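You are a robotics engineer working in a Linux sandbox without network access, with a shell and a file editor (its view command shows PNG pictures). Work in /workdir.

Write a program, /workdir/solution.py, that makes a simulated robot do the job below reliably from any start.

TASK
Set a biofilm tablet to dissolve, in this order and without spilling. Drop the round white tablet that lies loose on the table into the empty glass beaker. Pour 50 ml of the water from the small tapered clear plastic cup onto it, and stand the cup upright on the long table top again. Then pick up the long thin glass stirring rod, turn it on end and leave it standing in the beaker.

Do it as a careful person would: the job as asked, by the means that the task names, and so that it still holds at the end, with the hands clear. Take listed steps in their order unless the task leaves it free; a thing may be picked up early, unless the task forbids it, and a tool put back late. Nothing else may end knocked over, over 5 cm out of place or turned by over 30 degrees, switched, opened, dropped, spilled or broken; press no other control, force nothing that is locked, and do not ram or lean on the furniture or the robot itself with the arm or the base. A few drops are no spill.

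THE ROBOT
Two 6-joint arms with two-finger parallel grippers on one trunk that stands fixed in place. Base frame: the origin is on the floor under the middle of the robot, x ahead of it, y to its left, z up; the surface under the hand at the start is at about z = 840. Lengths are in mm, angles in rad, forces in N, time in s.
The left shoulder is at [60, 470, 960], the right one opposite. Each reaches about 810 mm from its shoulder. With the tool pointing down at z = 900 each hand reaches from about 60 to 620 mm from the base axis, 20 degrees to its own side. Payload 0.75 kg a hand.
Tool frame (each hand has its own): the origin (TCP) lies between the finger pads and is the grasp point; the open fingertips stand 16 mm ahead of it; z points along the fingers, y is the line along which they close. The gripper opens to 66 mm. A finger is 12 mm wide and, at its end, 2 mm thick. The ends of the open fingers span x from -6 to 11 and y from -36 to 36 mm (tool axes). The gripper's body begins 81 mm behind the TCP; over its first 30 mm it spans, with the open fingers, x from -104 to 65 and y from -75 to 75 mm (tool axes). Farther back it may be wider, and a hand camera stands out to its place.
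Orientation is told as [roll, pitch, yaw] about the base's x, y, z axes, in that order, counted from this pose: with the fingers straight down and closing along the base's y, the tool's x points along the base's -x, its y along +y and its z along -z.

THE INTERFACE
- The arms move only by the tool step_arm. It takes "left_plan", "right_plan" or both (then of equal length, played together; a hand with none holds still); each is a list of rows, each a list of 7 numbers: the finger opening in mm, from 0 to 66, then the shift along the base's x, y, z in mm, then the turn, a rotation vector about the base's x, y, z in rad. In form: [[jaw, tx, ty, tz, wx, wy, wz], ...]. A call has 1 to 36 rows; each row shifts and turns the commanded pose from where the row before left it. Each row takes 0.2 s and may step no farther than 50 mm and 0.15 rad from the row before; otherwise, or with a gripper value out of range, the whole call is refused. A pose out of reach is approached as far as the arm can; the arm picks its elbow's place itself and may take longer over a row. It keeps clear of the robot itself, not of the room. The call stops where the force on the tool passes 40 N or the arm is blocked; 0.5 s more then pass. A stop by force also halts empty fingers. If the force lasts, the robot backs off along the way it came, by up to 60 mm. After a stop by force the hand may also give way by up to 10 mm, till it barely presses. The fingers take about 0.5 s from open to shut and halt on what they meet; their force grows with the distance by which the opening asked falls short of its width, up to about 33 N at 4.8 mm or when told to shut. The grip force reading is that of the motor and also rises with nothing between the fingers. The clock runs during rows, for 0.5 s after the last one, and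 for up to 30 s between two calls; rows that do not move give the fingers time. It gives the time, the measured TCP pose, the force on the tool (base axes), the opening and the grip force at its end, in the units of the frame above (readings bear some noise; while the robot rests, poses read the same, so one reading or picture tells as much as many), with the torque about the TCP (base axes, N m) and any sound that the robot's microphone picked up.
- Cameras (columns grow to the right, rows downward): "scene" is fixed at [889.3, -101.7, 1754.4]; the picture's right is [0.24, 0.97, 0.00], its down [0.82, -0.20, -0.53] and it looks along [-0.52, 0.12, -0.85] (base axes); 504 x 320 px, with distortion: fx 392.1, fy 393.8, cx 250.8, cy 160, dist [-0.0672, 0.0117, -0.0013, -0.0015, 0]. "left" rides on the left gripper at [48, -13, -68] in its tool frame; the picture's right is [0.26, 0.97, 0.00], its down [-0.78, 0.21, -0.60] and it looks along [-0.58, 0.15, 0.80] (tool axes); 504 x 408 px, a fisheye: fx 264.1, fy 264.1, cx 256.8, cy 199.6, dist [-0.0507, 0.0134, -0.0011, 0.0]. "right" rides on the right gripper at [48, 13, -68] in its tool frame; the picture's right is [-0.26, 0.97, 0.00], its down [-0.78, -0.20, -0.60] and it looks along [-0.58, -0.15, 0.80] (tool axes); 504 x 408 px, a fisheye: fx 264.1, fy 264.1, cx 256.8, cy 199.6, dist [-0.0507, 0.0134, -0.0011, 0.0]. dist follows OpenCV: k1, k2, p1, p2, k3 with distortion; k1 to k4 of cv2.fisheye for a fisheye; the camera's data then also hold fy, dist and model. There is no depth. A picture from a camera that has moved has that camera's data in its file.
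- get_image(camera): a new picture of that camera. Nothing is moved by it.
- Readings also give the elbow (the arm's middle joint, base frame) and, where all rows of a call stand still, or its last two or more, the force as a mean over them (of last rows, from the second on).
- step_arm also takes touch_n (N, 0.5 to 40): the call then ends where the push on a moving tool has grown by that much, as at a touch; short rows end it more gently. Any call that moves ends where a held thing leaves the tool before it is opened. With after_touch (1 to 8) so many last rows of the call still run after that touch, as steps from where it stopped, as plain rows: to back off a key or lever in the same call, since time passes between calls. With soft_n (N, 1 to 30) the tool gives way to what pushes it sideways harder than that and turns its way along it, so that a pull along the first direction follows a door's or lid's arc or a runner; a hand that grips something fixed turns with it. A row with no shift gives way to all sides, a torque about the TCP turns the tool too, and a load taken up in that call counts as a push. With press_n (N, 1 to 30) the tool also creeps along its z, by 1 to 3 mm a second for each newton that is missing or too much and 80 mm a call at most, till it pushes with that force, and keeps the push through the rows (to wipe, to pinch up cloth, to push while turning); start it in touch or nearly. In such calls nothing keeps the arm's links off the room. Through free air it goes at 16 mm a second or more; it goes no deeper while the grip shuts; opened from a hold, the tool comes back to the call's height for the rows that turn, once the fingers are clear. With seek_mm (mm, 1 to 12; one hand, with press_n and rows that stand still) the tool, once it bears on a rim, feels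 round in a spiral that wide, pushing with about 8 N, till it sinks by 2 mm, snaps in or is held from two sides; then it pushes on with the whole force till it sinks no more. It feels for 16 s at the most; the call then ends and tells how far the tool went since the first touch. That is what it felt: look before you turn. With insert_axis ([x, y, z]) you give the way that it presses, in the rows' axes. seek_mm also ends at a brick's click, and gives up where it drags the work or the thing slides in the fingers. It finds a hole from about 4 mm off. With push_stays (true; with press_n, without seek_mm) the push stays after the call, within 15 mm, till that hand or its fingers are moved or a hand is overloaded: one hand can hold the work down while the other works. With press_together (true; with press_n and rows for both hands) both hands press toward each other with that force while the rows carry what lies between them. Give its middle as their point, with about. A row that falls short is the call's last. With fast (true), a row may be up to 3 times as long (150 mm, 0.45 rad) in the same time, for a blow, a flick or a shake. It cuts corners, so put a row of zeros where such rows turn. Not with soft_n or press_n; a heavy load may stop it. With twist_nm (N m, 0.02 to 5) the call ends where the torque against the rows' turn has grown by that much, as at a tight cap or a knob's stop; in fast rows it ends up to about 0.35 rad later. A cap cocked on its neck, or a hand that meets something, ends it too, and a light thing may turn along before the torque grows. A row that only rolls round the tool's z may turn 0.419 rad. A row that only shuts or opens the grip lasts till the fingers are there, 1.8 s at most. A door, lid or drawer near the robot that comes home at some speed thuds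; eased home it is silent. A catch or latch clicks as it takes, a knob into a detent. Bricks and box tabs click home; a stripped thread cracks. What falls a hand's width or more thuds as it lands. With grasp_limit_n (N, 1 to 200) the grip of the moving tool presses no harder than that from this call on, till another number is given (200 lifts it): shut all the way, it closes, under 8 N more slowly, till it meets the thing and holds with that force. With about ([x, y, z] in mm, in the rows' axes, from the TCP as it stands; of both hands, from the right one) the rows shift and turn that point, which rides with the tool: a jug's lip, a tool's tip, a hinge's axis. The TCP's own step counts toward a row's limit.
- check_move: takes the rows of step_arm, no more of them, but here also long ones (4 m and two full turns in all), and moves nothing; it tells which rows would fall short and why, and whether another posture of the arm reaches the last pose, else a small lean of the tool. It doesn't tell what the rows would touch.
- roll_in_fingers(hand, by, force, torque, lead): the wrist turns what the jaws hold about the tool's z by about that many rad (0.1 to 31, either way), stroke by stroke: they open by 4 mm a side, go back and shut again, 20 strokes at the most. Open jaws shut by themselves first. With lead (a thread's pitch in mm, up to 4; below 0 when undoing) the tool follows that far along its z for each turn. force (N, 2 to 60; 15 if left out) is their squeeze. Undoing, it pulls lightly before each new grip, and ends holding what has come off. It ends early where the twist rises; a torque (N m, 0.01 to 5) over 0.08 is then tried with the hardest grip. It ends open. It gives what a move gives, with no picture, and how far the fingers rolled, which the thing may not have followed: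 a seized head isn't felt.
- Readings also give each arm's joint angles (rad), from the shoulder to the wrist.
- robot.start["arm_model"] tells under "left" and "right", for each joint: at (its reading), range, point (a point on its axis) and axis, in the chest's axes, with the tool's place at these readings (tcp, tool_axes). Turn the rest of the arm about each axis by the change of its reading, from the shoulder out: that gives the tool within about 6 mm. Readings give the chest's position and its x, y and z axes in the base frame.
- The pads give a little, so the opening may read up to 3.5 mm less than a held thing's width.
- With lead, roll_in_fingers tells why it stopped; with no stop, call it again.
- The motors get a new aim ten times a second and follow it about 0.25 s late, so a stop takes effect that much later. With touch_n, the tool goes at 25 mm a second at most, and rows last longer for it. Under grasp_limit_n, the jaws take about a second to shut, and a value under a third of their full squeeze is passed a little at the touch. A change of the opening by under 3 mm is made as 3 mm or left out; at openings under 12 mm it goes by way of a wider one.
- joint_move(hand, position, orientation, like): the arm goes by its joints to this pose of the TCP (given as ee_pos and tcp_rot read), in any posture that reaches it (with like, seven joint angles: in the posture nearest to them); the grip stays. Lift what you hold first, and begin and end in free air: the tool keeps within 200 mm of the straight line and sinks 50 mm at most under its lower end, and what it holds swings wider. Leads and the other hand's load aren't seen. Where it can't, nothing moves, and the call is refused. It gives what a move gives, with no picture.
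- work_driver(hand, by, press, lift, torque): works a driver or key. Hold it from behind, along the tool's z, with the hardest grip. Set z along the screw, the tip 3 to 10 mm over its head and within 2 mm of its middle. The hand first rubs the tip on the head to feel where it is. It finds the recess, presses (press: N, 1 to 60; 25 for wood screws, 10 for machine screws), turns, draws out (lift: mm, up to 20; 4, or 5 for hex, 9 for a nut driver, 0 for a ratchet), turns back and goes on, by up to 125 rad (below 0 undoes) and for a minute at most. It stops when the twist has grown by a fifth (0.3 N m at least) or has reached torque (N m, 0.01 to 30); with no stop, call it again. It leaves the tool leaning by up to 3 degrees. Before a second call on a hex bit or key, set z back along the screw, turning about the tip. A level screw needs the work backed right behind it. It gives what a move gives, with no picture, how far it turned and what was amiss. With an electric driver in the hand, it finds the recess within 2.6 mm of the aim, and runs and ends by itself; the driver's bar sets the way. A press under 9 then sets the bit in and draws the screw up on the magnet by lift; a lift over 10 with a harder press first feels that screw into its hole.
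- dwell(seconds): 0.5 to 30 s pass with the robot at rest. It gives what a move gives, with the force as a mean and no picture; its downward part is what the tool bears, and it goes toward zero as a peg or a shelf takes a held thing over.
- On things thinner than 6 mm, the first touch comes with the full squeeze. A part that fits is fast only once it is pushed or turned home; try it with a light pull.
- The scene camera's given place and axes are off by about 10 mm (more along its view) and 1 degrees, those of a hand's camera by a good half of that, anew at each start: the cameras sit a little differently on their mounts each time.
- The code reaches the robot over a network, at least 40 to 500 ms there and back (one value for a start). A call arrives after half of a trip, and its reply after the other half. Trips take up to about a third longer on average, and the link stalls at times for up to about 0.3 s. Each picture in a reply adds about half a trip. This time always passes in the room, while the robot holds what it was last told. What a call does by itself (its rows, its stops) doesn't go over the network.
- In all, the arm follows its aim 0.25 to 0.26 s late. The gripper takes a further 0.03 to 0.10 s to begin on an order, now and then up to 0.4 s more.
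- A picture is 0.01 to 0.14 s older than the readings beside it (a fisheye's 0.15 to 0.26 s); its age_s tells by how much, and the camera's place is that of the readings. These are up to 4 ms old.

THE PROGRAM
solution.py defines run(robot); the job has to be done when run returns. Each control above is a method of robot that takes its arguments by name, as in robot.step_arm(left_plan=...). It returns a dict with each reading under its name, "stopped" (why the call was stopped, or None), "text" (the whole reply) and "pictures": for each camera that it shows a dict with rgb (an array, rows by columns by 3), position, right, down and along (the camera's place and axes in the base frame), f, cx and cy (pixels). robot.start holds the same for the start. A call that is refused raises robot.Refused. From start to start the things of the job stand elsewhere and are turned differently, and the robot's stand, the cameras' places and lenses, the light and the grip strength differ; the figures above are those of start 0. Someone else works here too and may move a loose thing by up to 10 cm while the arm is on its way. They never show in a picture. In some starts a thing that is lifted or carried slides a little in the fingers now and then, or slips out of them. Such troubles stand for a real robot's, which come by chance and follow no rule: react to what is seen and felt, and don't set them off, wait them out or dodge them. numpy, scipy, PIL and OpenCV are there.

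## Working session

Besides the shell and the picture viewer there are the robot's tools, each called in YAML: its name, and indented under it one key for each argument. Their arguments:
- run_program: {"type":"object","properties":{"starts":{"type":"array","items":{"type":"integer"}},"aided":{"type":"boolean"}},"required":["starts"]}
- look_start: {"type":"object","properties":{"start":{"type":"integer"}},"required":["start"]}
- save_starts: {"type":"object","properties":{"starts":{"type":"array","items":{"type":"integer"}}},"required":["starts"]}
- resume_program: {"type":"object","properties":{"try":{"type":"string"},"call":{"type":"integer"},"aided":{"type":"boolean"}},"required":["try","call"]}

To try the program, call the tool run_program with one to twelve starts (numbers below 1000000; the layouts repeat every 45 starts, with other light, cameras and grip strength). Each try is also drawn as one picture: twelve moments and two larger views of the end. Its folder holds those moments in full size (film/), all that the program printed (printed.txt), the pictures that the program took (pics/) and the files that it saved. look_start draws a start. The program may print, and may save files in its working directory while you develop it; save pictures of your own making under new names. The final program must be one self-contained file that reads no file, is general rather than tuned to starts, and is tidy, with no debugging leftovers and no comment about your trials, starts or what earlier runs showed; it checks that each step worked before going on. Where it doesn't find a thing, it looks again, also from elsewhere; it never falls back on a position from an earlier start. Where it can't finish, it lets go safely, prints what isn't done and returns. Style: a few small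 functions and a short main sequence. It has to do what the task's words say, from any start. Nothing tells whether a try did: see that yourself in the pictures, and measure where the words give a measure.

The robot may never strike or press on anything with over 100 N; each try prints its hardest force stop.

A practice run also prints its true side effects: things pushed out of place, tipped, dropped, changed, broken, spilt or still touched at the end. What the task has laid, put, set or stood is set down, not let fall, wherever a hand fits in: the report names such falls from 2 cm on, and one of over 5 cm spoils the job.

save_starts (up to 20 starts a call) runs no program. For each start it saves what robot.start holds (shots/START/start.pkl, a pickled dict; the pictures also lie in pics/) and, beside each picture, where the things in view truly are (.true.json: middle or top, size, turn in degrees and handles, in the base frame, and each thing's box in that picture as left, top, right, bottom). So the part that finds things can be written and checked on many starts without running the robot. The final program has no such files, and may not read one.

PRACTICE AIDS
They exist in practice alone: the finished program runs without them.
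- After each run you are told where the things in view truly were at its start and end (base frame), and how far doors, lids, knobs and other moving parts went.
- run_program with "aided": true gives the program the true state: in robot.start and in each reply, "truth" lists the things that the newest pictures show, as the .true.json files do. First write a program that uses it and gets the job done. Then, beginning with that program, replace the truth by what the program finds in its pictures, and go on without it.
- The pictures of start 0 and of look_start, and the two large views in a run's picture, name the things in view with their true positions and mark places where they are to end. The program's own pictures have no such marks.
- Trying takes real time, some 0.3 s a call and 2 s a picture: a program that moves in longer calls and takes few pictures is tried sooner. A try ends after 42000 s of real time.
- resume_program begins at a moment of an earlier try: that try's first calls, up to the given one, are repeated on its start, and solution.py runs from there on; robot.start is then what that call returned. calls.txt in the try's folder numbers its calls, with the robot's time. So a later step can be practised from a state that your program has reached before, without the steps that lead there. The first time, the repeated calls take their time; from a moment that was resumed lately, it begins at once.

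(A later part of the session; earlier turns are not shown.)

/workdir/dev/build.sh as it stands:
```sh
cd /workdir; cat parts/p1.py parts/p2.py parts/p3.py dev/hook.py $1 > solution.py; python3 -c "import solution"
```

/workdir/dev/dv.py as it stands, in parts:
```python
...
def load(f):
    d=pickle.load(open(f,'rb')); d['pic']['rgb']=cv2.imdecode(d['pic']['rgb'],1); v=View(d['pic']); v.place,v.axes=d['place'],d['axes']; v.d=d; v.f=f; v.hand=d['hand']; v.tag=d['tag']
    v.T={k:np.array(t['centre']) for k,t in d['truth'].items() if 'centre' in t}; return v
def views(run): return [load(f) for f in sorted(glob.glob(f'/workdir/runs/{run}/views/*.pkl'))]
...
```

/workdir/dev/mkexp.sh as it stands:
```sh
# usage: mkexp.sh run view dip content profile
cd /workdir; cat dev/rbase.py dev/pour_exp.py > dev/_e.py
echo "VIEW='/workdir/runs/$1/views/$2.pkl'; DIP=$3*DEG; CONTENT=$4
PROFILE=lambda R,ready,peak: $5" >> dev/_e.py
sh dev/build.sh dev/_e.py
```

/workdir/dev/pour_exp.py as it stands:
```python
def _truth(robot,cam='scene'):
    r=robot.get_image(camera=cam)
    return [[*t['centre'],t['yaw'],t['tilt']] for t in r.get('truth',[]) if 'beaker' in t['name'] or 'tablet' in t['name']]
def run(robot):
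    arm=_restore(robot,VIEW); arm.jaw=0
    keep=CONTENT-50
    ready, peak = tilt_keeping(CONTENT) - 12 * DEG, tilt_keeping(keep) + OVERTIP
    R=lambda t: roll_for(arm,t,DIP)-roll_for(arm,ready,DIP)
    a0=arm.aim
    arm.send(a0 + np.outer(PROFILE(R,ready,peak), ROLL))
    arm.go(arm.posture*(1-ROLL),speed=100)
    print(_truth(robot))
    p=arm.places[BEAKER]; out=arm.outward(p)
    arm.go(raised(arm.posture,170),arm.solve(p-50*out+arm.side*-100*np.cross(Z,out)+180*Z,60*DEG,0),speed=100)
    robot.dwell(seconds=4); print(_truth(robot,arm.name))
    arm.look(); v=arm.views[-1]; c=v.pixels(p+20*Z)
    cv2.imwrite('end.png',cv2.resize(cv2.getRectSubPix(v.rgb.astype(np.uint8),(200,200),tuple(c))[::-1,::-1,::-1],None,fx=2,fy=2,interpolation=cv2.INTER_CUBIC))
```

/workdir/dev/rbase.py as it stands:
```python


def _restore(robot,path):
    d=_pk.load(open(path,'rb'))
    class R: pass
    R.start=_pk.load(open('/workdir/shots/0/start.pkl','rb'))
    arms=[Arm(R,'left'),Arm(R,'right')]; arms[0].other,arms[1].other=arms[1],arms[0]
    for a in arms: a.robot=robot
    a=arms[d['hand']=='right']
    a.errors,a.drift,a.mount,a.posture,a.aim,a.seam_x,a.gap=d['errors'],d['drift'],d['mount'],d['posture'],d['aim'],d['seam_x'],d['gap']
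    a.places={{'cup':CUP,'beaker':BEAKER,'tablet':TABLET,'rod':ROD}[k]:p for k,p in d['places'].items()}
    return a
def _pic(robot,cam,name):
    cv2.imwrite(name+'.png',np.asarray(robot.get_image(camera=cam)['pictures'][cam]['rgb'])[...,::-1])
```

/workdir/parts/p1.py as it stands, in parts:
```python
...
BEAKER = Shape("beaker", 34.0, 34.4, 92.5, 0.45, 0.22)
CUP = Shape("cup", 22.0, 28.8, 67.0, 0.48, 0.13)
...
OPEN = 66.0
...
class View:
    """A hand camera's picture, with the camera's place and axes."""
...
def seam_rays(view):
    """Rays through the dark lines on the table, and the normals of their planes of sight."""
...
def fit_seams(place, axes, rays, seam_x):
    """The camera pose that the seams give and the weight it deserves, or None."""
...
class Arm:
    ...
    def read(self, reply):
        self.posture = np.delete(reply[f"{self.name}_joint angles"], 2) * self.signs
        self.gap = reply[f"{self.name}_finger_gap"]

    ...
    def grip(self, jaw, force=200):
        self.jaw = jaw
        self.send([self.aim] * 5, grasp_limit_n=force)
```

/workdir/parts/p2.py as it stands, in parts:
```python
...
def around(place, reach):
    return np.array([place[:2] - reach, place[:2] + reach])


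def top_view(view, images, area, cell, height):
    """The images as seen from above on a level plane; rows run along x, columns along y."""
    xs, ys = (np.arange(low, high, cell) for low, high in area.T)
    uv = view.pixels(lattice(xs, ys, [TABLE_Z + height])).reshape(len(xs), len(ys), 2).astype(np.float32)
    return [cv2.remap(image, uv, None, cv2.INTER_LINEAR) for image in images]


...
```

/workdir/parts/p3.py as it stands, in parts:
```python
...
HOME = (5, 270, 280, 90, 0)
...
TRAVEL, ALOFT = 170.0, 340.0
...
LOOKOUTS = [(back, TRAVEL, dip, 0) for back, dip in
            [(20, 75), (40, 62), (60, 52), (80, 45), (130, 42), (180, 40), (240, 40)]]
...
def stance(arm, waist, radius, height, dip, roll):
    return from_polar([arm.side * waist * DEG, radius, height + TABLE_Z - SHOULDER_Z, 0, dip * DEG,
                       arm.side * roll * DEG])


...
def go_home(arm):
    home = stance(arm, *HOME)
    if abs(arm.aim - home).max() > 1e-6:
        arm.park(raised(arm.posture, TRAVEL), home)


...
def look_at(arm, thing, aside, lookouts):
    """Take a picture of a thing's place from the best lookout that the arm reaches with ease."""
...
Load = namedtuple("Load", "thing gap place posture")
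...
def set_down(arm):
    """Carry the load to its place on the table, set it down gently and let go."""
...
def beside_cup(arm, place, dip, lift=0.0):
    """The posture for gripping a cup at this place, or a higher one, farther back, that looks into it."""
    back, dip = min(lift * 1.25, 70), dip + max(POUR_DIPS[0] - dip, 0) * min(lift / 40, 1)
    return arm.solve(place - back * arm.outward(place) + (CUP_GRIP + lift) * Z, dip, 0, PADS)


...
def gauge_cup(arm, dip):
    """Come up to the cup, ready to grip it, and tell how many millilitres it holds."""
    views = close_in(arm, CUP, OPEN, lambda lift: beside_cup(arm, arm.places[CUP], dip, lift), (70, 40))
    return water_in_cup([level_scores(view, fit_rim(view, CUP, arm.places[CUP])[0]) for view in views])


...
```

resume_program:
  try: "034_start75"
  call: 167
  aided: true

```text
start 75: the program crashed; ended at 440 s after 3 calls; force stops 0; side effects: dosing cup is still touched; picture: runs/042_start75/film.png
truly, at the start (base frame, mm): pool tablet middle [410.0, 284.0, 850.0], turned -138.0 degrees; lab beaker middle [615.0, 10.0, 887.0], turned 91.0 degrees; dosing cup middle [605.0, 365.0, 874.0], turned -28.0 degrees; patio table top [590.0, -250.0, 840.0], turned -90.0 degrees; stirring rod middle [399.0, 43.0, 843.0], turned 80.0 degrees; sample cell middle [550.0, -248.0, 872.0], turned -90.0 degrees; sample cell middle [562.0, -286.0, 872.0], turned -90.0 degrees
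truly, at the end (base frame, mm): lab beaker middle [614.0, 9.0, 887.0], turned 91.0 degrees; dosing cup middle [653.0, 26.0, 994.0], turned -53.0 degrees; patio table top [590.0, -250.0, 840.0], turned -90.0 degrees; stirring rod middle [399.0, 43.0, 843.0], turned 80.0 degrees; concrete sample middle [750.0, -30.0, 852.0], turned -92.0 degrees; vinyl sample middle [750.0, 190.0, 849.0], turned -87.0 degrees; sample cell middle [550.0, -248.0, 872.0], turned -90.0 degrees; grout brush middle [314.0, -659.0, 848.0], turned -90.0 degrees; tile sample middle [750.0, -250.0, 849.0], turned -88.0 degrees; sample cell middle [562.0, -286.0, 872.0], turned -90.0 degrees; sample cell middle [574.0, -324.0, 872.0], turned -90.0 degrees; dipping dish middle [740.0, 360.0, 855.0], turned -90.0 degrees; biofilm spray trigger middle [560.0, -823.0, 1065.0], turned to -0.0 degrees (shut 0.0, open 20.0)
truly, parts that move: biofilm spray trigger turns from 0 (shut) to 20 (open) degrees: -0 at the start, -0 to -0 on the way, -0 at the end
[[614.0, 9.0, 887.0, 91.0, 0]]
Traceback (most recent call last):
  File "solution.py", line 1272, in run
    arm.go(raised(arm.posture,170),arm.solve(p-50*out+arm.side*-100*np.cross(Z,out)+180*Z,60*DEG,0),speed=100)
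    ~~~~~~^^^^^^^^^^^^^^^^^^^^^^^^^^^^^^^^^^^^^^^^^^^^^^^^^^^^^^^^^^^^^^^^^^^^^^^^^^^^^^^^^^^^^^^^^^^^^^^^^^^^
  File "solution.py", line 442, in go
    raise Trouble(f"a place is out of the {self.name} arm's reach")
<run_path>.Trouble: a place is out of the left arm's reach
```

```bash
cd /workdir && sed -i 's/p-50\*out+arm.side\*-100\*np.cross(Z,out)+180\*Z,60\*DEG,0/p-110*out+arm.side*-100*np.cross(Z,out)+170*Z,52*DEG,0/' dev/pour_exp.py && sh dev/mkexp.sh 034_start75 057 26 73.1 "np.r_[R(np.linspace(ready+14*DEG,peak,30)),[R(peak)]*3,R(np.linspace(peak,ready,4)[1:])]"
```

```text
(no output)
```

resume_program:
  try: "034_start75"
  call: 167
  aided: true

```text
start 75: the program ran to its end; ended at 451 s after 7 calls; force stops 0; side effects: dosing cup is still touched; picture: runs/043_start75/film.png
truly, at the start (base frame, mm): pool tablet middle [410.0, 284.0, 850.0], turned -138.0 degrees; lab beaker middle [615.0, 10.0, 887.0], turned 91.0 degrees; dosing cup middle [605.0, 365.0, 874.0], turned -28.0 degrees; patio table top [590.0, -250.0, 840.0], turned -90.0 degrees; stirring rod middle [399.0, 43.0, 843.0], turned 80.0 degrees; sample cell middle [550.0, -248.0, 872.0], turned -90.0 degrees; sample cell middle [562.0, -286.0, 872.0], turned -90.0 degrees
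truly, at the end (base frame, mm): lab beaker middle [614.0, 9.0, 887.0], turned 91.0 degrees; dosing cup middle [595.0, 159.0, 993.0], turned -50.0 degrees; patio table top [590.0, -250.0, 840.0], turned -90.0 degrees; stirring rod middle [399.0, 43.0, 843.0], turned 80.0 degrees; vinyl sample middle [750.0, 190.0, 849.0], turned -87.0 degrees; concrete sample middle [750.0, -30.0, 852.0], turned -92.0 degrees; dipping dish middle [740.0, 360.0, 855.0], turned -90.0 degrees; grout brush middle [314.0, -659.0, 848.0], turned -90.0 degrees; sample cell middle [574.0, -324.0, 872.0], turned -90.0 degrees; sample cell middle [562.0, -286.0, 872.0], turned -90.0 degrees; sample cell middle [550.0, -248.0, 872.0], turned -90.0 degrees; power key middle [560.0, -682.0, 878.0], slid to -0.0 (shut 0.0, open 2.0); cleaning cloth middle [703.0, 533.0, 843.0], its own corners [[610.0, 630.0, 843.0], [604.0, 446.0, 843.0], [790.0, 439.0, 843.0], [795.0, 623.0, 843.0]], 100% lying open; zero key middle [560.0, -710.0, 878.0], slid to -0.0 (shut 0.0, open 2.0); read key middle [560.0, -738.0, 878.0], slid to -0.0 (shut 0.0, open 2.0); biofilm spray trigger middle [560.0, -823.0, 1065.0], turned to -0.0 degrees (shut 0.0, open 20.0)
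truly, parts that move: biofilm spray trigger turns from 0 (shut) to 20 (open) degrees: -0 at the start, -0 to -0 on the way, -0 at the end; power key slides from 0 (shut) to 2 (open) mm: -0 at the start, -0 to -0 on the way, -0 at the end; zero key slides from 0 (shut) to 2 (open) mm: -0 at the start, -0 to -0 on the way, -0 at the end; read key slides from 0 (shut) to 2 (open) mm: -0 at the start, -0 to -0 on the way, -0 at the end
[[614.0, 9.0, 887.0, 91.0, 0]]
[[614.0, 9.0, 887.0, 91.0, 0]]
```

View /workdir/runs/043_start75/end.png

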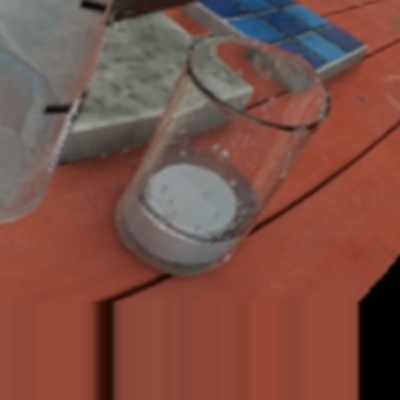

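```bash
cd /workdir && for r in 016 017 018; do echo "=== $r"; awk '/^def run/{c=NR} {a[NR]=$0} END{for(i=c;i<=NR&&i<c+32;i++)print a[i]}' runs/${r}_start20/solution.py | cut -c1-200; tail -n 24 runs/${r}_start20/calls.txt | awk '{printf "%s ", $2}'; echo; ls runs/${r}_start20 | tr '\n' ' '; done; grep -n -A14 "def pour_pose\|def pouring\|def pour_posture" runs/018_start20/solution.py | cut -c1-200 | head -30
```

```text
=== 016
def run(robot):
    global SHORT
    SHORT=3
    arms,x=_load('/workdir/runs/015_start20/held.pkl',robot); arm=arms[0]; w=arms[1]
    foot,dip,side=x['foot'],x['dip'],x['side']
    P=w.places[BEAKER]
    w.go(w.solve(P-170*w.outward(P)+150*Z,50*DEG)); w.go(w.solve(P-120*w.outward(P)+120*Z,50*DEG)); w.look()
    pp=lambda t:pour_posture(arm,foot,dip,dip,side,t*DEG)
    arm.go(pp(10),speed=60); arm.go(pp(20),pp(30),speed=50); arm.look(); w.look()
    for t in (35,40,45,50,55,60,65):
        arm.go(pp(t),speed=60); w.look(); arm.look(); w.look()
        print(t,np.degrees(np.arccos(arm.tool_pose()[1][2] @ up_in_tool(dip))),arm.tool_pose()[0]-arm.places[BEAKER])
    arm.go(pp(45),pp(30),pp(10),speed=80); w.look()
    arm.go(raised(x['down'],170),speed=80); w.look(); arm.go(x['down'],speed=50); arm.grip(OPEN); arm.look()
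    close_in(arm, CUP, [(50, 30), (70, 70)], lambda place, station: beside_cup(arm, place, dip, *station))
    go_home(arm); w.go(lookout(w,P)); w.look()
188.9 191.4 191.5 191.7 191.9 194.6 194.7 194.9 195.1 202.7 202.8 207.7 207.8 211.9 214.5 214.6 217.1 217.2 219.6 219.7 225.1 225.9 228.9 229.0 
calls.txt film.png printed.txt solution.py views === 017
def run(robot):
    global SHORT
    SHORT,END,ROWS,T=PARAMS
    arms,x=_load('/workdir/runs/015_start20/held.pkl',robot); arm=arms[0]; w=arms[1]
    foot,dip,side=x['foot'],x['dip'],x['side']
    P=w.places[BEAKER]
    near=w.solve(P-120*w.outward(P)+120*Z,50*DEG); top=w.solve(P-0*w.outward(P)+170*Z,75*DEG)
    w.go(top); w.look()
    w.go(w.solve(P-170*w.outward(P)+150*Z,50*DEG)); w.go(near)
    pp=lambda t:pour_posture(arm,foot,dip,END*DEG,side,t*DEG)
    arm.go(pp(10),speed=60); arm.go(pp(20),pp(30),speed=50); w.look()
    path=[pp(t) for t in np.linspace(30,T,ROWS+1)[1:]]
    aims=[q-friction_lag(q).mean(0) for q in path]
    arm.send(aims,fast=True); w.look(); w.look(); arm.look(); w.look()
    print(np.degrees(np.arccos(arm.tool_pose()[1][2] @ up_in_tool(dip))),arm.tool_pose()[0]-arm.places[BEAKER])
    arm.go(pp(45),pp(30),pp(10),speed=100); w.look()
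    arm.go(raised(x['down'],170),speed=80); arm.go(x['down'],speed=50); arm.grip(OPEN)
    close_in(arm, CUP, [(50, 30), (70, 70)], lambda place, station: beside_cup(arm, place, dip, *station))
    go_home(arm); w.go(raised(w.posture,170),top); w.look()
PARAMS=(5,40,4,62)
160.0 163.5 165.7 171.5 176.6 176.7 178.2 178.3 178.5 178.7 178.9 185.1 185.2 190.1 194.1 196.5 198.9 199.0 201.3 201.4 206.8 207.6 210.9 211.0 
calls.txt film.png printed.txt solution.py views === 018
def run(robot):
    global SHORT
    SHORT,END,ROWS,T=PARAMS
    arms,x=_load('/workdir/runs/015_start20/held.pkl',robot); arm=arms[0]; w=arms[1]
    foot,dip,side=x['foot'],x['dip'],x['side']
    P=w.places[BEAKER]
    near=w.solve(P-120*w.outward(P)+120*Z,50*DEG); top=w.solve(P-0*w.outward(P)+170*Z,75*DEG)
    w.go(top); w.look()
    w.go(w.solve(P-170*w.outward(P)+150*Z,50*DEG)); w.go(near)
    pp=lambda t:pour_posture(arm,foot,dip,END*DEG,side,t*DEG)
    arm.go(pp(10),speed=60); arm.go(pp(20),pp(30),speed=50); w.look()
    path=[pp(t) for t in np.linspace(30,T,ROWS+1)[1:]]
    aims=[q-friction_lag(q).mean(0) for q in path]
    arm.send(aims,fast=True); w.look(); w.look(); arm.look(); w.look()
    print(np.degrees(np.arccos(arm.tool_pose()[1][2] @ up_in_tool(dip))),arm.tool_pose()[0]-arm.places[BEAKER])
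    arm.go(pp(45),pp(30),pp(10),speed=100); w.look()
    arm.go(raised(x['down'],170),speed=80); arm.go(x['down'],speed=50); arm.grip(OPEN)
    close_in(arm, CUP, [(50, 30), (70, 70)], lambda place, station: beside_cup(arm, place, dip, *station))
    go_home(arm); w.go(raised(w.posture,170),top); w.look()
PARAMS=(5,65,4,62)
163.5 165.7 171.4 176.6 176.7 178.2 178.3 178.5 178.7 178.9 186.9 187.7 187.8 192.5 196.5 199.1 201.6 201.6 204.2 204.3 209.6 210.4 213.8 213.9 
calls.txt film.png printed.txt solution.py views 765:def pour_posture(arm, foot, grip_dip, end_dip, side, tilt):
766-    """The lowest posture that tips the held cup so far, its lip just short of the beaker's middle."""
767-    dip = grip_dip + (end_dip - grip_dip) * min(1, tilt / (40 * DEG))
768-    roll = side * np.arccos((np.cos(tilt) - np.sin(dip) * np.sin(grip_dip)) / (np.cos(dip) * np.cos(grip_dip)))
769-    axis, up = up_in_tool(grip_dip), up_in_tool(dip, roll)
770-    downhill = unit(axis * (up @ axis) - up)
771-    lip = foot + CUP_LIP * axis + cup_bore(CUP_LIP) * downhill
772-    wall = [[*foot + height * axis + cup_bore(height) * downhill, 2] for height in np.linspace(0, CUP_LIP, 12)]
773-    balls = np.r_[gripper_balls(arm, 2 * cup_bore(CUP_GRIP)), wall]
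774-    place, posture = arm.places[BEAKER], None
775-    for height in range(110, 190, 3):
776-        flow = Z * 0 if posture is None else unit(arm.tool_pose(posture)[1] @ axis * [1, 1, 0])
777-        last, posture = posture, arm.solve(place - SHORT * flow + height * Z, dip, roll, lip)
778-        if last is not None and clearance(arm, posture, balls, [BEAKER]) > 8:
779-            return posture
```

```bash
cd /workdir && grep -E "fit_rim.*beaker|tip_cup" runs/030_start9/log.txt; awk '$2>205 && $2<222' runs/030_start9/calls.txt | tr '\n' ';'; grep -E "fit_rim.*beaker|tip_cup|choose pour" runs/026_start28/log.txt | head -5; awk '$2>183 && $2<200' runs/026_start28/calls.txt | tr '\n' ';'; sh dev/mkexp.sh 030_start9 025 40 84.5 "np.r_[R(np.linspace(ready+14*DEG,peak,30)),[R(peak)]*3,R(np.linspace(peak,ready,4)[1:])]"
```

```text
 138.3 fit_rim 18 beaker [-0.2  0.  -1. ] 0.55
 211.7 fit_rim 25 beaker [ 0.2 -3.6 -1.6] 0.56
 219.1 tip_cup holds 84.5 keep 34.5 peak 65.5
 323.1 fit_rim 34 beaker [ 1.6 -2.  -7.2] 0.56
79 206.0 s step_arm;80 211.7 s step_arm;81 211.9 s get_image;82 215.4 s step_arm;83 219.1 s step_arm; 125.5 fit_rim 18 beaker [ 0.6 -0.4 -1.2] 0.55
 155.7 choose pour_options left [40.0, 40.0]
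 193.8 fit_rim 25 beaker [-1.6 -0.8  0.2] 0.70
 197.3 tip_cup holds 75.7 keep 25.7 peak 70.2
 231.4 choose pour_options left [40.0, 40.0]
79 184.4 s step_arm;80 190.3 s step_arm;81 192.1 s step_arm;82 193.8 s step_arm;83 193.9 s get_image;84 197.3 s step_arm;
```

resume_program:
  try: "030_start9"
  call: 81
  aided: true

```text
start 9: the program ran to its end; ended at 233 s after 7 calls; force stops 0; side effects: dosing cup is still touched; picture: runs/044_start9/film.png
truly, at the start (base frame, mm): pool tablet middle [494.0, 169.0, 850.0], turned 12.0 degrees; lab beaker middle [527.0, 40.0, 887.0], turned 160.0 degrees; dosing cup middle [471.0, 299.0, 874.0], turned 144.0 degrees; patio table top [640.0, -250.0, 840.0], turned -90.0 degrees; stirring rod middle [425.0, -175.0, 843.0], turned -148.0 degrees
truly, at the end (base frame, mm): lab beaker middle [524.0, 42.0, 887.0], turned 157.0 degrees; dosing cup middle [510.0, 192.0, 995.0], turned 137.0 degrees; patio table top [640.0, -250.0, 840.0], turned -90.0 degrees; stirring rod middle [425.0, -175.0, 843.0], turned -148.0 degrees; vinyl sample middle [800.0, 190.0, 849.0], turned -87.0 degrees; grout brush middle [364.0, -659.0, 848.0], turned -90.0 degrees; dipping dish middle [790.0, 360.0, 855.0], turned -90.0 degrees; sample cell middle [624.0, -337.0, 872.0], turned -90.0 degrees; concrete sample middle [800.0, -30.0, 852.0], turned -92.0 degrees; sample cell middle [612.0, -299.0, 872.0], turned -90.0 degrees; sample cell middle [600.0, -261.0, 872.0], turned -90.0 degrees
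[[520.0, 45.0, 854.0, -23.0, 0], [524.0, 42.0, 887.0, 157.0, 0]]
[[524.0, 42.0, 887.0, 157.0, 0]]
```

View /workdir/runs/044_start9/end.png

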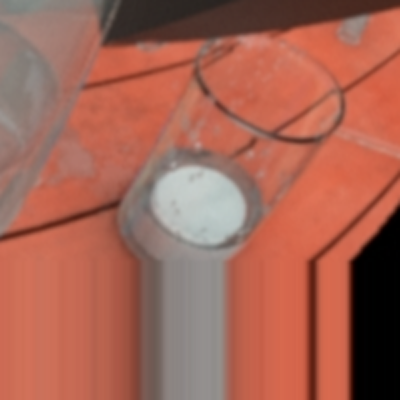

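```bash
cd /workdir && python3 - <<'E'
p=open('dev/pour_exp.py').read()
i=p.index("    p=arm.places[BEAKER]; out")
p=p[:i]+"""    p=arm.places[BEAKER]
    place=np.array(CUPAT+[840.]); arm.load=Load(CUP,54,place,beside_cup(arm,place,DIP)); set_down(arm); go_home(arm); arm.grip(OPEN)
    look_at(arm,BEAKER,-20*arm.side,[(-20,TRAVEL,80,0),*LOOKOUTS]); v=arm.views[-1]
    cv2.imwrite('end.png',top_view(v,[v.rgb.astype(np.uint8)],around(p,110),0.5,0)[0][::-1,::-1,::-1])
    print(_truth(robot,arm.name))
    print('left',gauge_cup(arm,DIP),'wanted',keep)
"""
open('dev/pour_exp.py','w').write(p)
p=open('dev/mkexp.sh').read().replace("CONTENT=$4","CONTENT=$4; CUPAT=$6")
open('dev/mkexp.sh','w').write(p)
p=open('dev/rbase.py').read().replace("    return a\n","    a.fixes=[]; a.other.aim=stance(a.other,*HOME); a.other.places=dict(a.places)\n    vs=[_pk.load(open(f,'rb')) for f in sorted(__import__('glob').glob(_os.path.dirname(path)+'/*.pkl')) if f<=path]\n    for w in vs:\n        if w['hand']==a.name and w['fixed']:\n            w['pic']['rgb']=cv2.imdecode(w['pic']['rgb'],1); v=View(w['pic']); v.place,v.axes=w['place'],w['axes']; fx=fit_seams(v.place,v.axes,seam_rays(v)[0],a.seam_x)\n            if fx: a.fixes.append((w['posture'],*fx))\n    return a\n")
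open('dev/rbase.py','w').write(p)
E
grep "find 23 cup" runs/030_start9/log.txt
sh dev/mkexp.sh 030_start9 025 40 84.5 "np.r_[R(np.linspace(ready+14*DEG,peak,11)),[R(peak)]*3,R(np.linspace(peak,ready,4)[1:])]" "[464,301]"
```

```text
 185.2 find 23 cup [471.  295.7] 0.41 [-2.4 -3.4] close_in
```

resume_program:
  try: "030_start9"
  call: 81
  aided: true

```text
start 9: the program ran to its end; ended at 265 s after 21 calls; force stops 0; side effects: none; picture: runs/045_start9/film.png
truly, at the start (base frame, mm): pool tablet middle [494.0, 169.0, 850.0], turned 12.0 degrees; lab beaker middle [527.0, 40.0, 887.0], turned 160.0 degrees; dosing cup middle [471.0, 299.0, 874.0], turned 144.0 degrees; patio table top [640.0, -250.0, 840.0], turned -90.0 degrees; stirring rod middle [425.0, -175.0, 843.0], turned -148.0 degrees
truly, at the end (base frame, mm): lab beaker middle [524.0, 42.0, 887.0], turned 157.0 degrees; dosing cup middle [464.0, 301.0, 874.0], turned 143.0 degrees; patio table top [640.0, -250.0, 840.0], turned -90.0 degrees; stirring rod middle [425.0, -175.0, 843.0], turned -148.0 degrees; grout brush middle [364.0, -659.0, 848.0], turned -90.0 degrees; dipping dish middle [790.0, 360.0, 855.0], turned -90.0 degrees; sample cell middle [624.0, -337.0, 872.0], turned -90.0 degrees; sample cell middle [612.0, -299.0, 872.0], turned -90.0 degrees; cleaning cloth middle [753.0, 533.0, 843.0], its own corners [[660.0, 630.0, 843.0], [655.0, 446.0, 843.0], [840.0, 439.0, 843.0], [846.0, 623.0, 843.0]], 100% lying open; sample cell middle [600.0, -261.0, 872.0], turned -90.0 degrees; vinyl sample middle [800.0, 190.0, 849.0], turned -87.0 degrees
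[[520.0, 45.0, 854.0, -23.0, 0], [524.0, 42.0, 887.0, 157.0, 0]]
[[524.0, 42.0, 887.0, 157.0, 0]]
left 38.24178802852283 wanted 34.5
```

View /workdir/runs/045_start9/end.png

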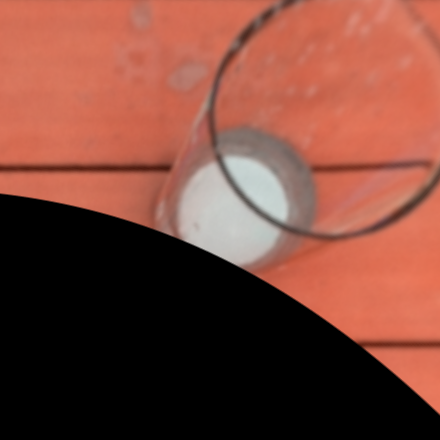

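```bash
cd /workdir && wc -l parts/*.py && cat parts/p1.py
```

```text
  469 parts/p1.py
  163 parts/p2.py
  538 parts/p3.py
   10 parts/survey.py
 1180 total
"""Drop a tablet into a beaker, pour 50 ml of water on it and stand a stirring rod in it.

The arms read their poses some degrees wrong, so every hand picture is placed by the seams
between the table's planks, and the pictures together calibrate the arm. Things are found
and approached in those pictures. Lengths are in mm, angles in rad.
"""
from collections import namedtuple
from functools import cached_property, partial
from itertools import product

import cv2
import numpy as np
from numpy.linalg import norm
from scipy import ndimage
from scipy.optimize import brentq, least_squares
from scipy.spatial.transform import Rotation

DEG = np.pi / 180
X, Y, Z = np.eye(3)

# Radius at the foot and at the top, height, and the scores needed at a new and at the known place.
Shape = namedtuple("Shape", "name foot top height match rematch")
TABLET = Shape("tablet", 25.0, 24.0, 20.0, 0.55, 0.3)
BEAKER = Shape("beaker", 34.0, 34.4, 92.5, 0.45, 0.22)
CUP = Shape("cup", 22.0, 28.8, 67.0, 0.48, 0.13)
ROD = Shape("rod", 3.5, 3.5, 250.0, 0.7, 0.4)
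CUP_FLOOR, CUP_LIP, LEVELS = 1.5, 68.0, np.arange(5, 58, 0.1)
TABLE_Z, SHOULDER_Z, PLANK = 840.0, 960.0, 88.0
WORK_AREA = np.array([[190.0, -660.0], [740.0, 600.0]])
DOSE_ML = 50.0

# The arm. A posture is: waist, shoulder, elbow, forearm roll, wrist pitch, wrist roll.
UPPER_ARM, CRANK, FOREARM, HAND = 305.85, 0.196, 300.0, 199.7
JOINT_LOW = np.array([-2.9, -1.7, 0.62, -1.3, -1.75, -3.03])
JOINT_HIGH = np.array([2.9, 1.19, 2.9, 1.3, 2.12, 3.03])
# With a straighter elbow or a farther wrist than this, friction can read as a blow and stop the arm.
EASY_ELBOW, EASY_REACH = 0.9, 568.0
TOOL_IN_HAND = np.array([[0.0, 0, 1], [0, 1, 0], [-1, 0, 0]])
TOOL_DOWN = np.diag([-1.0, 1, -1])
OPEN = 66.0
# Spread of: joint offsets, sag of three joints, camera turn, camera shift, shoulder x and z.
ERROR_SPREAD = np.r_[np.array([1.5, 1.5, 2, 3.5, 3, 1, 0.5, 1.5, 0.7, 0.3, 0.3, 0.7]) * DEG,
                     1.5, 1.5, 1.5, 20, 10]
PLAY = np.r_[[0.2 * DEG] * 3, [1.3] * 3]


class Trouble(Exception):
    """A step cannot be carried out."""


# ---------------------------------------------------------------- geometry

def turn(rotvec):
    return Rotation.from_rotvec(rotvec).as_matrix()


def turn_between(new, old):
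    return Rotation.from_matrix(new @ np.swapaxes(old, -1, -2)).as_rotvec()


def unit(v):
    return v / (norm(v, axis=-1, keepdims=True) + 1e-12)


def heading(angle):
    return np.stack([np.cos(angle), np.sin(angle), np.zeros_like(angle)], -1)


def compass(count):
    return heading(np.arange(count) * 2 * np.pi / count)


def lattice(*axes):
    return np.stack(np.meshgrid(*axes, indexing="ij"), -1).reshape(-1, len(axes)).astype(float)


def pick(image, uv):
    """Values of a one-channel image at fractional (column, row) places."""
    return ndimage.map_coordinates(image, [uv[..., 1], uv[..., 0]], order=1, mode="nearest")


def disc(size):
    return cv2.getStructuringElement(cv2.MORPH_ELLIPSE, (size, size))


# ---------------------------------------------------------------- pictures

class View:
    """A hand camera's picture, with the camera's place and axes."""

    def __init__(self, picture):
        self.rgb = np.asarray(picture["rgb"], np.float32)
        self.focus = np.array([picture["f"], picture["fy"]])
        self.centre = np.array([picture["cx"], picture["cy"]])
        self.lens = np.r_[np.asarray(picture["dist"])[::-1], 1]
        self.place = np.array(picture["position"], float)
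        self.axes = np.array([picture[key] for key in ("right", "down", "along")], float).T

    def pixels(self, points):
        local = (points - self.place) @ self.axes
        off_axis = norm(local[..., :2], axis=-1, keepdims=True) + 1e-9
        angle = np.arctan2(off_axis, local[..., 2:])
        radius = angle * np.polyval(self.lens, np.minimum(angle, 2) ** 2)
        return local[..., :2] / off_axis * radius * self.focus + self.centre

    def rays(self, uv):
        """Directions through pixels, in the camera's axes."""
        flat = (uv - self.centre) / self.focus
        angle = radius = norm(flat, axis=-1, keepdims=True) + 1e-9
        for _ in range(8):
            angle = radius / np.polyval(self.lens, angle ** 2)
        return np.concatenate([flat / radius * np.sin(angle), np.cos(angle)], -1)

    def at(self, image, points):
        return pick(image, self.pixels(points))

    @cached_property
    def wood(self):
        """Where the red table top shows."""
        red, green, blue = cv2.split(cv2.GaussianBlur(self.rgb, (0, 0), 1))
        return (red - np.maximum(green, blue)) / (red + 40) > 0.27

    @cached_property
    def wood_colour(self):
        return np.median(self.rgb[self.wood] if self.wood.any() else self.rgb[:, 250], axis=0)

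    @cached_property
    def light(self):
        """Logarithm of each colour's brightness against the table's."""
        floor = 0.1 * self.wood_colour[0]
        return np.log((self.rgb + floor) / (self.wood_colour + floor))

    @cached_property
    def pale(self):
        """0 on the table, about 1 on what is white or grey, between them on glass."""
        tint = np.log(self.wood_colour + 0.1 * self.wood_colour[0])
        weights = np.float32([-1, 0.5, 0.5])
        return self.light @ weights / max(-tint @ weights, 0.2)

    @cached_property
    def haze(self):
        """How much white is mixed in: none on the table and in its seams, a little on glass."""
        red, rest = self.wood_colour[0], self.wood_colour[1:].mean()
        mixed = self.rgb[..., 1:].mean(2) - self.rgb[..., 0] * rest / red
        return cv2.GaussianBlur(mixed / max(red - rest, 20), (0, 0), 0.6)

    @cached_property
    def clear(self):
        """1 where neither the robot nor the lens's edge is in the way."""
        dark = (self.rgb.max(2) < 0.45 * self.wood_colour[0]).astype(np.uint8)
        dark = cv2.morphologyEx(dark, cv2.MORPH_OPEN, disc(9))
        dark[[0, -1]] = dark[:, [0, -1]] = 1
        return 1 - cv2.dilate(dark, disc(7)).astype(np.float32)


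def seam_rays(view):
    """Rays through the dark lines on the table, and the normals of their planes of sight."""
    ridges = []
    for scale in (1.2, 3.0):
        dx, dy, xx, xy, yy = (ndimage.gaussian_filter(view.light[..., 0], scale, order=order)
                              for order in ((0, 1), (1, 0), (0, 2), (1, 1), (2, 0)))
        angle = np.arctan2(2 * xy, xx - yy) / 2
        bend = np.maximum((xx + yy) / 2 + np.hypot((xx - yy) / 2, xy), 1e-6)
        offset = -(dx * np.cos(angle) + dy * np.sin(angle)) / bend
        ridges.append((bend * scale ** 2, offset, angle, np.full_like(bend, 2.5 * scale + 1)))
    depth, offset, angle, width = np.where(ridges[0][0] > ridges[1][0], *ridges)
    on = (depth > 0.05) & (abs(offset) < 0.5)
    across = heading(angle[on])[:, :2]
    uv = np.argwhere(on)[:, ::-1] + across * offset[on, None]
    rays = view.rays(uv)
    normals = unit(np.cross(rays, view.rays(uv + across[:, ::-1] * [1, -1])))
    keep = (rays @ view.axes[2] < -0.15) & (abs(normals @ view.axes[1]) < 0.25)
    keep &= view.place[0] + rays @ view.axes[0] * (TABLE_Z - view.place[2]) / (rays @ view.axes[2]) < 950
    for side in (-1, 1):
        keep &= pick(view.wood.astype(float), uv + side * across * width[on, None]) > 0.9
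    return rays[keep], normals[keep]


def seam_misses(place, axes, rays, seam_x):
    """Angles by which the rays miss the nearest seam; one seam runs along y at seam_x."""
    ahead, rise, height = rays @ axes[0], rays @ axes[2], place[..., 2:] - TABLE_Z
    hit = place[..., :1] - ahead * height / np.minimum(rise, -0.02)
    reach = seam_x + np.round((hit - seam_x) / PLANK) * PLANK - place[..., :1]
    return (ahead * height + rise * reach) / np.hypot(height, reach)


def search_seams(view, rays, normals):
    """From a rough camera pose: the pose that lines the seams up, and the x of a seam."""
    fit = least_squares(lambda w: np.r_[normals @ (turn(w) @ view.axes)[1] / 0.03, w / 0.06],
                        np.zeros(3), loss="cauchy")
    options = []
    for pitch, lift in product(np.arange(-9, 9.1, 0.5), range(-30, 31, 3)):
        axes, place = turn(Y * pitch * DEG) @ turn(fit.x) @ view.axes, view.place + lift * Z
        hit = place[0] - rays @ axes[0] * (place[2] - TABLE_Z) / np.minimum(rays @ axes[2], -0.02)
        wave = np.exp(2j * np.pi * hit / PLANK).mean()
        options.append((abs(wave) - 2e-5 * lift ** 2 - 2e-4 * pitch ** 2,
                        place, axes, np.angle(wave) * PLANK / (2 * np.pi)))
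    return max(options, key=lambda option: option[0])[1:]


def fit_seams(place, axes, rays, seam_x):
    """The camera pose that the seams give and the weight it deserves, or None."""
    def misses(d):
        seams = seam_misses(place + d[3:], turn(d[:3]) @ axes, rays, seam_x)
        return np.r_[seams / 0.004, d / PLAY / 15]

    change = np.zeros(6)
    for tolerance in (2, 0.5):
        fit = least_squares(misses, change, loss="cauchy", f_scale=tolerance, x_scale=PLAY)
        change = fit.x
    good = abs(fit.fun[:-6]) < 1
    if good.sum() < max(60, 0.4 * len(rays)):
        return None
    knowledge = fit.jac[:-6].T @ fit.jac[:-6] * min(1, 300 / good.sum())
    weight = np.linalg.inv(np.linalg.inv(knowledge + np.diag(1e-6 / PLAY ** 2)) + np.diag(PLAY ** 2))
    return place + change[3:], turn(change[:3]) @ axes, np.linalg.cholesky((weight + weight.T) / 2).T


def fingertip_outline(gap):
    """Points on the edges of both fingertips that a hand camera sees, in the tool frame."""
    back, front = np.array([-3.45, 0.35, 16]), np.array([6.55, 0.35, 16])
    share = np.linspace(0.1, 1, 10)[:, None]
    edges = np.r_[np.linspace(back, front, 12)[2:-2], back + share * [-6.1, 1.4, -20],
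                  front + [0, 1.1, 0] + share * [4.3, 8.0, -20]] + Y * gap / 2
    return np.r_[edges, edges * [1, -1, 1]]


def fit_mount(view, side, gap):
    """The camera's place and axes in the tool frame, from where it sees the fingertips."""
    place = np.array([48, 12.5 * side, -68.3])
    axes = np.array([[-0.2574 * side, -0.7748, -0.5774],
                     [0.9663, -0.2071 * side, -0.1529 * side],
                     [-0.0011 * side, -0.5973, 0.8020]])
    red, wood = cv2.resize(view.rgb[..., 0], None, fx=2, fy=2), view.wood_colour[0]
    dark = red < (wood + np.median(red[(red > 15) & (red < 0.45 * wood)])) / 2.1
    dark = cv2.morphologyEx(dark.astype(np.uint8), cv2.MORPH_OPEN, disc(9))
    distance = ndimage.distance_transform_edt(1 - dark) - ndimage.distance_transform_edt(dark)
    distance = ndimage.gaussian_filter(distance, 1) / 2
    view.place, view.axes = place, axes

    def misses(shift, roll=0.0):
        points = (fingertip_outline(gap) - place - shift) @ turn(Z * roll) + place
        return pick(distance, view.pixels(points) * 2 + 0.5)

    shifts = lattice(*[range(-20, 21, 2)] * 3)
    shift = shifts[np.minimum(abs(misses(shifts[:, None])), 10).mean(1).argmin()]
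    fit = least_squares(lambda d: np.r_[misses(d[:3], d[3] * DEG), d[3] / 2], np.r_[shift, 0],
                        loss="cauchy")
    if np.median(abs(fit.fun)) > 0.6:
        return None
    return place + fit.x[:3], turn(Z * fit.x[3] * DEG) @ axes


# ---------------------------------------------------------------- the arms

def hand_pose(postures):
    """The TCP's place, from the shoulder, and the tool's axes for one posture or many."""
    waist, shoulder, elbow, twist, pitch, roll = np.moveaxis(postures[..., None], -2, 0)
    base = turn(Z * waist)
    upper = base @ turn(Y * (shoulder + CRANK))
    fore = base @ turn(Y * (shoulder + elbow - np.pi / 2))
    hand = fore @ turn(X * twist) @ turn(Y * pitch) @ turn(X * roll)
    return UPPER_ARM * upper[..., 2] + FOREARM * fore[..., 0] + HAND * hand[..., 0], hand @ TOOL_IN_HAND


def to_polar(posture):
    """A posture as: waist, the TCP's radius and height, forearm roll, dip, wrist roll."""
    waist, shoulder, elbow, twist, pitch, roll = posture
    dips = np.array([CRANK, elbow, elbow + pitch]) + shoulder - np.pi / 2
    links = np.array([UPPER_ARM, FOREARM, HAND])
    return np.array([waist, links @ np.cos(dips), -links @ np.sin(dips), twist, dips[2], roll])


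def from_polar(polar):
    waist, radius, height, twist, dip, roll = polar
    out, up = radius - HAND * np.cos(dip), height + HAND * np.sin(dip)
    stretch = (out ** 2 + up ** 2 - UPPER_ARM ** 2 - FOREARM ** 2) / (2 * UPPER_ARM * FOREARM)
    bend = np.arccos(np.clip(stretch, -0.99, 0.92))
    lean = np.arctan2(out, up) - np.arctan2(FOREARM * np.sin(bend), UPPER_ARM + FOREARM * np.cos(bend))
    return np.array([waist, lean - CRANK, bend + CRANK, twist, dip - lean - bend + np.pi / 2, roll])


def friction_lag(posture):
    """How far each joint rests from its aim after turning backward (row 0) or forward (row 1)."""
    lifting = 0.45 + to_polar(posture)[1] / 285
    return np.array([[0.13, lifting, 0.85, 0, 0.42, 0.22], [-0.13, 0.22, -0.05, 0, -0.2, -0.22]]) * DEG


class Arm:
    """One arm with its gripper and camera. It learns its own errors from its pictures."""

    def __init__(self, robot, name):
        self.robot, self.name, self.side = robot, name, 1 if name == "right" else -1
        self.signs = np.array([self.side, 1, 1, self.side, 1, self.side])
        self.shoulder = np.add(robot.start["chest position"], robot.start["arm_model"][name]["point"][1])
        self.errors, self.drift, self.fixes = np.zeros(len(ERROR_SPREAD)), np.zeros(6), []
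        self.mount = self.seam_x = None
        self.trim, self.jaw = np.zeros((2, 6)), OPEN
        self.views, self.overview, self.places = [], [], {}
        self.other = self.load = None
        self.read(robot.start)
        self.aim = self.posture

    def read(self, reply):
        self.posture = np.delete(reply[f"{self.name}_joint angles"], 2) * self.signs
        self.gap = reply[f"{self.name}_finger_gap"]

    def camera_pose(self, postures, errors):
        """Where the camera truly is at these readings, if the arm has these errors."""
        _, shoulder, elbow, _, pitch, _ = np.moveaxis(postures, -1, 0)
        upper, fore, hand = np.sin(shoulder + CRANK), np.sin(shoulder + elbow), np.sin(shoulder + elbow + pitch)
        loads = np.stack([0.54 * upper + 0.4 * fore + 0.11 * hand, 0.8 * fore + 0.22 * hand, hand], -1)
        true = postures + errors[:6]
        true[..., [1, 2, 4]] += errors[6:9] * loads
        place, axes = hand_pose(true)
        place = place + self.shoulder + [errors[15], 0, errors[16]] + axes @ (self.mount[0] + errors[12:15])
        return place, axes @ turn(errors[9:12]) @ self.mount[1]

    def tool_pose(self, postures=None):
        """The TCP's true place and the tool's true axes, now or at other readings."""
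        place, axes = self.camera_pose(self.posture if postures is None else postures, self.errors)
        axes = turn(self.drift[:3]) @ axes @ self.mount[1].T
        return place + self.drift[3:] - axes @ self.mount[0], axes

    def to_room(self, points, posture=None):
        place, axes = self.tool_pose(posture)
        return place + points @ axes.T

    def to_tool(self, points):
        place, axes = self.tool_pose()
        return (points - place) @ axes

    def calibrate(self, fix):
        """Fit the arm's errors to all camera poses that the seams have given."""
        self.fixes.append((self.posture, *fix))
        postures, places, axes, weights = map(np.array, zip(*self.fixes))

        def misses(errors):
            place, ax = self.camera_pose(postures, errors)
            return np.einsum("nij,nj->ni", weights, np.c_[turn_between(axes, ax), places - place])

        self.errors = least_squares(lambda e: np.r_[misses(e).ravel(), e / ERROR_SPREAD], self.errors,
                                    loss="soft_l1", f_scale=3, x_scale=ERROR_SPREAD, ftol=1e-4).x
        self.drift = PLAY ** 2 * (weights[-1].T @ misses(self.errors)[-1])

    def look(self):
        """Take a picture and work out truly from where it was taken."""
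        view = View(self.robot.get_image(camera=self.name)["pictures"][self.name])
        self.mount = self.mount or fit_mount(view, self.side, self.gap)
        if self.mount is None:
            return
        self.views = [*self.views[-5:], view]
        self.set_camera(view)
        rays, normals = seam_rays(view)
        place, axes = view.place, view.axes
        if place[2] > TABLE_Z + 75 and len(rays) > (200 if len(self.fixes) < 3 else 60):
            if len(self.fixes) < 3:
                place, axes, seam_x = search_seams(view, rays, normals)
                self.seam_x = self.seam_x if self.fixes else seam_x
                place = place + X * ((self.seam_x - seam_x + PLANK / 2) % PLANK - PLANK / 2)
            fix = fit_seams(place, axes, rays, self.seam_x)
            likely = fix and norm(fix[0] - place) < 15 and norm(turn_between(fix[1], axes)) < 2.5 * DEG
            if likely or (fix and len(self.fixes) < 4):
                self.calibrate(fix)
                self.set_camera(view)

    def set_camera(self, view):
        place, axes = self.tool_pose()
        view.place, view.axes = place + axes @ self.mount[0], axes @ self.mount[1]

    def outward(self, place):
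        """The level direction from the shoulder to a place."""
        return unit((place - self.shoulder) * [1, 1, 0])

    def solve(self, target, dip, roll=0.0, point=np.zeros(3), axes=None):
        """The posture that brings a point of the tool to the target, or None.

        The fingers point away from the shoulder, dip below the level and roll about their
        length, which keeps the wrist calm; or, near to that, they take the given axes."""
        tilt = turn(Y * dip) @ turn(X * roll) @ TOOL_IN_HAND
        lever, way = tilt @ point, target - self.shoulder
        radius = np.hypot(way[0], way[1])
        swing = np.arcsin(np.clip(lever[1] / radius, -1, 1))
        waist = np.arctan2(way[1], way[0]) - swing
        posture = from_polar([waist, radius * np.cos(swing) - lever[0], way[2] - lever[2], 0, dip, roll])
        weights = np.array([1, 1, 1, 300, 300, 10 if axes is None else 300, 15])
        axes = turn(Z * waist) @ tilt if axes is None else axes
        for _ in range(7):
            trials = posture + np.r_[np.zeros((1, 6)), 1e-4 * np.eye(6)]
            places, turns = self.tool_pose(trials)
            misses = np.c_[places + turns @ point - target, turn_between(turns, axes), trials[:, 3]] * weights
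            step = np.linalg.lstsq((misses[1:] - misses[0]).T / 1e-4, -misses[0], rcond=None)[0]
            posture = posture + step / max(1, abs(step).max() / 0.3)
            if abs(step).max() < 1e-3:
                return posture if np.all((posture > JOINT_LOW) & (posture < JOINT_HIGH)) else None
        return None

    def arrive(self, reply, aim):
        """Take in the reply to a move, and check that the hand has got there."""
        self.read(reply)
        places, axes = hand_pose(np.array([aim, self.posture]))
        if reply["stopped"] or norm(places[0] - places[1]) > 80 or norm(turn_between(*axes)) > 0.2:
            self.aim = self.posture
            raise Trouble(f"the {self.name} arm stopped: {reply['stopped'] or 'it fell short'}")
        self.aim = aim

    def jump(self, posture):
        """Go to a posture by the joints; afterwards the arm's aim is known exactly."""
        place, axes = hand_pose(posture)
        self.arrive(self.robot.joint_move(
            hand=self.name, position=(place + self.shoulder).tolist(),
            orientation=Rotation.from_matrix(axes @ TOOL_DOWN).as_euler("xyz").tolist(),
            like=np.insert(posture * self.signs, 2, 0).tolist()), posture)

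    def send(self, aims, **options):
        """Play a row for each aim."""
        for first in range(0, len(aims), 36):
            batch = np.array([self.aim, *aims[first:first + 36]])
            places, axes = hand_pose(batch)
            rows = np.c_[np.full(len(batch) - 1, self.jaw), np.diff(places, axis=0),
                         turn_between(axes[1:], axes[:-1])]
            self.arrive(self.robot.step_arm(**{f"{self.name}_plan": rows.tolist()}, **options), batch[-1])

    def follow(self, path):
        """Go along closely spaced postures, aiming ahead of the joints' friction."""
        aims, last, lag = [], self.posture, self.posture - self.aim
        trend, wanted, joints = np.full(6, -1), lag, np.arange(6)
        for posture in [*path, path[-1], path[-1]]:
            moved = abs(posture - last) > 0.0015
            trend, last = np.where(moved, posture > last, trend), np.where(moved, posture, last)
            wanted = np.where(trend < 0, wanted, (friction_lag(posture) + self.trim)[trend, joints])
            lag = lag + np.clip(wanted - lag, -0.016, 0.016)
            aims.append(posture - lag)
        self.send(aims + [path[-1] - wanted])
        learnt = np.flatnonzero(trend[:3] >= 0)
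        self.trim[trend[learnt], learnt] += 0.7 * (self.posture - path[-1])[learnt]
        self.trim = np.clip(self.trim, -0.008, 0.008)

    def go(self, *postures, speed=140.0):
        """Move through postures in straight level-and-upright lines, easing in and out."""
        if any(posture is None for posture in postures):
            raise Trouble(f"a place is out of the {self.name} arm's reach")
        if abs(self.posture[3] - self.aim[3]) > 0.4:  # a straight wrist has wound itself up
            self.jump(self.aim)
        corners = np.array([to_polar(posture) for posture in (self.posture, *postures)])
        lengths = norm(np.diff(corners, axis=0) * [max(*corners[:, 1], 400), 1, 1, 350, 350, 350], axis=1)
        marks = np.r_[0, np.cumsum(lengths + 1e-6)]
        count = int(marks[-1] / (0.2 * speed)) + 3
        pace = np.minimum(np.minimum(np.arange(count), np.arange(count)[::-1]) + 1, 3)
        stations = np.cumsum(pace) / pace.sum() * marks[-1]
        polar = np.transpose([np.interp(stations, marks, column) for column in corners.T])
        self.trim *= np.exp(-marks[-1] / 200)
        self.follow([from_polar(row) for row in polar])

    def park(self, *postures, speed=140.0):
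        """Move through postures into free air, and make sure of the arm's aim there."""
        self.go(*postures, speed=speed)
        self.jump(postures[-1])

    def settle(self, posture, within=1.5):
        """Creep on until the readings agree with the posture."""
        for _ in range(3):
            if norm(hand_pose(self.posture)[0] - hand_pose(posture)[0]) < within:
                return
            self.go(posture, speed=40)

    def grip(self, jaw, force=200):
        self.jaw = jaw
        self.send([self.aim] * 5, grasp_limit_n=force)
```

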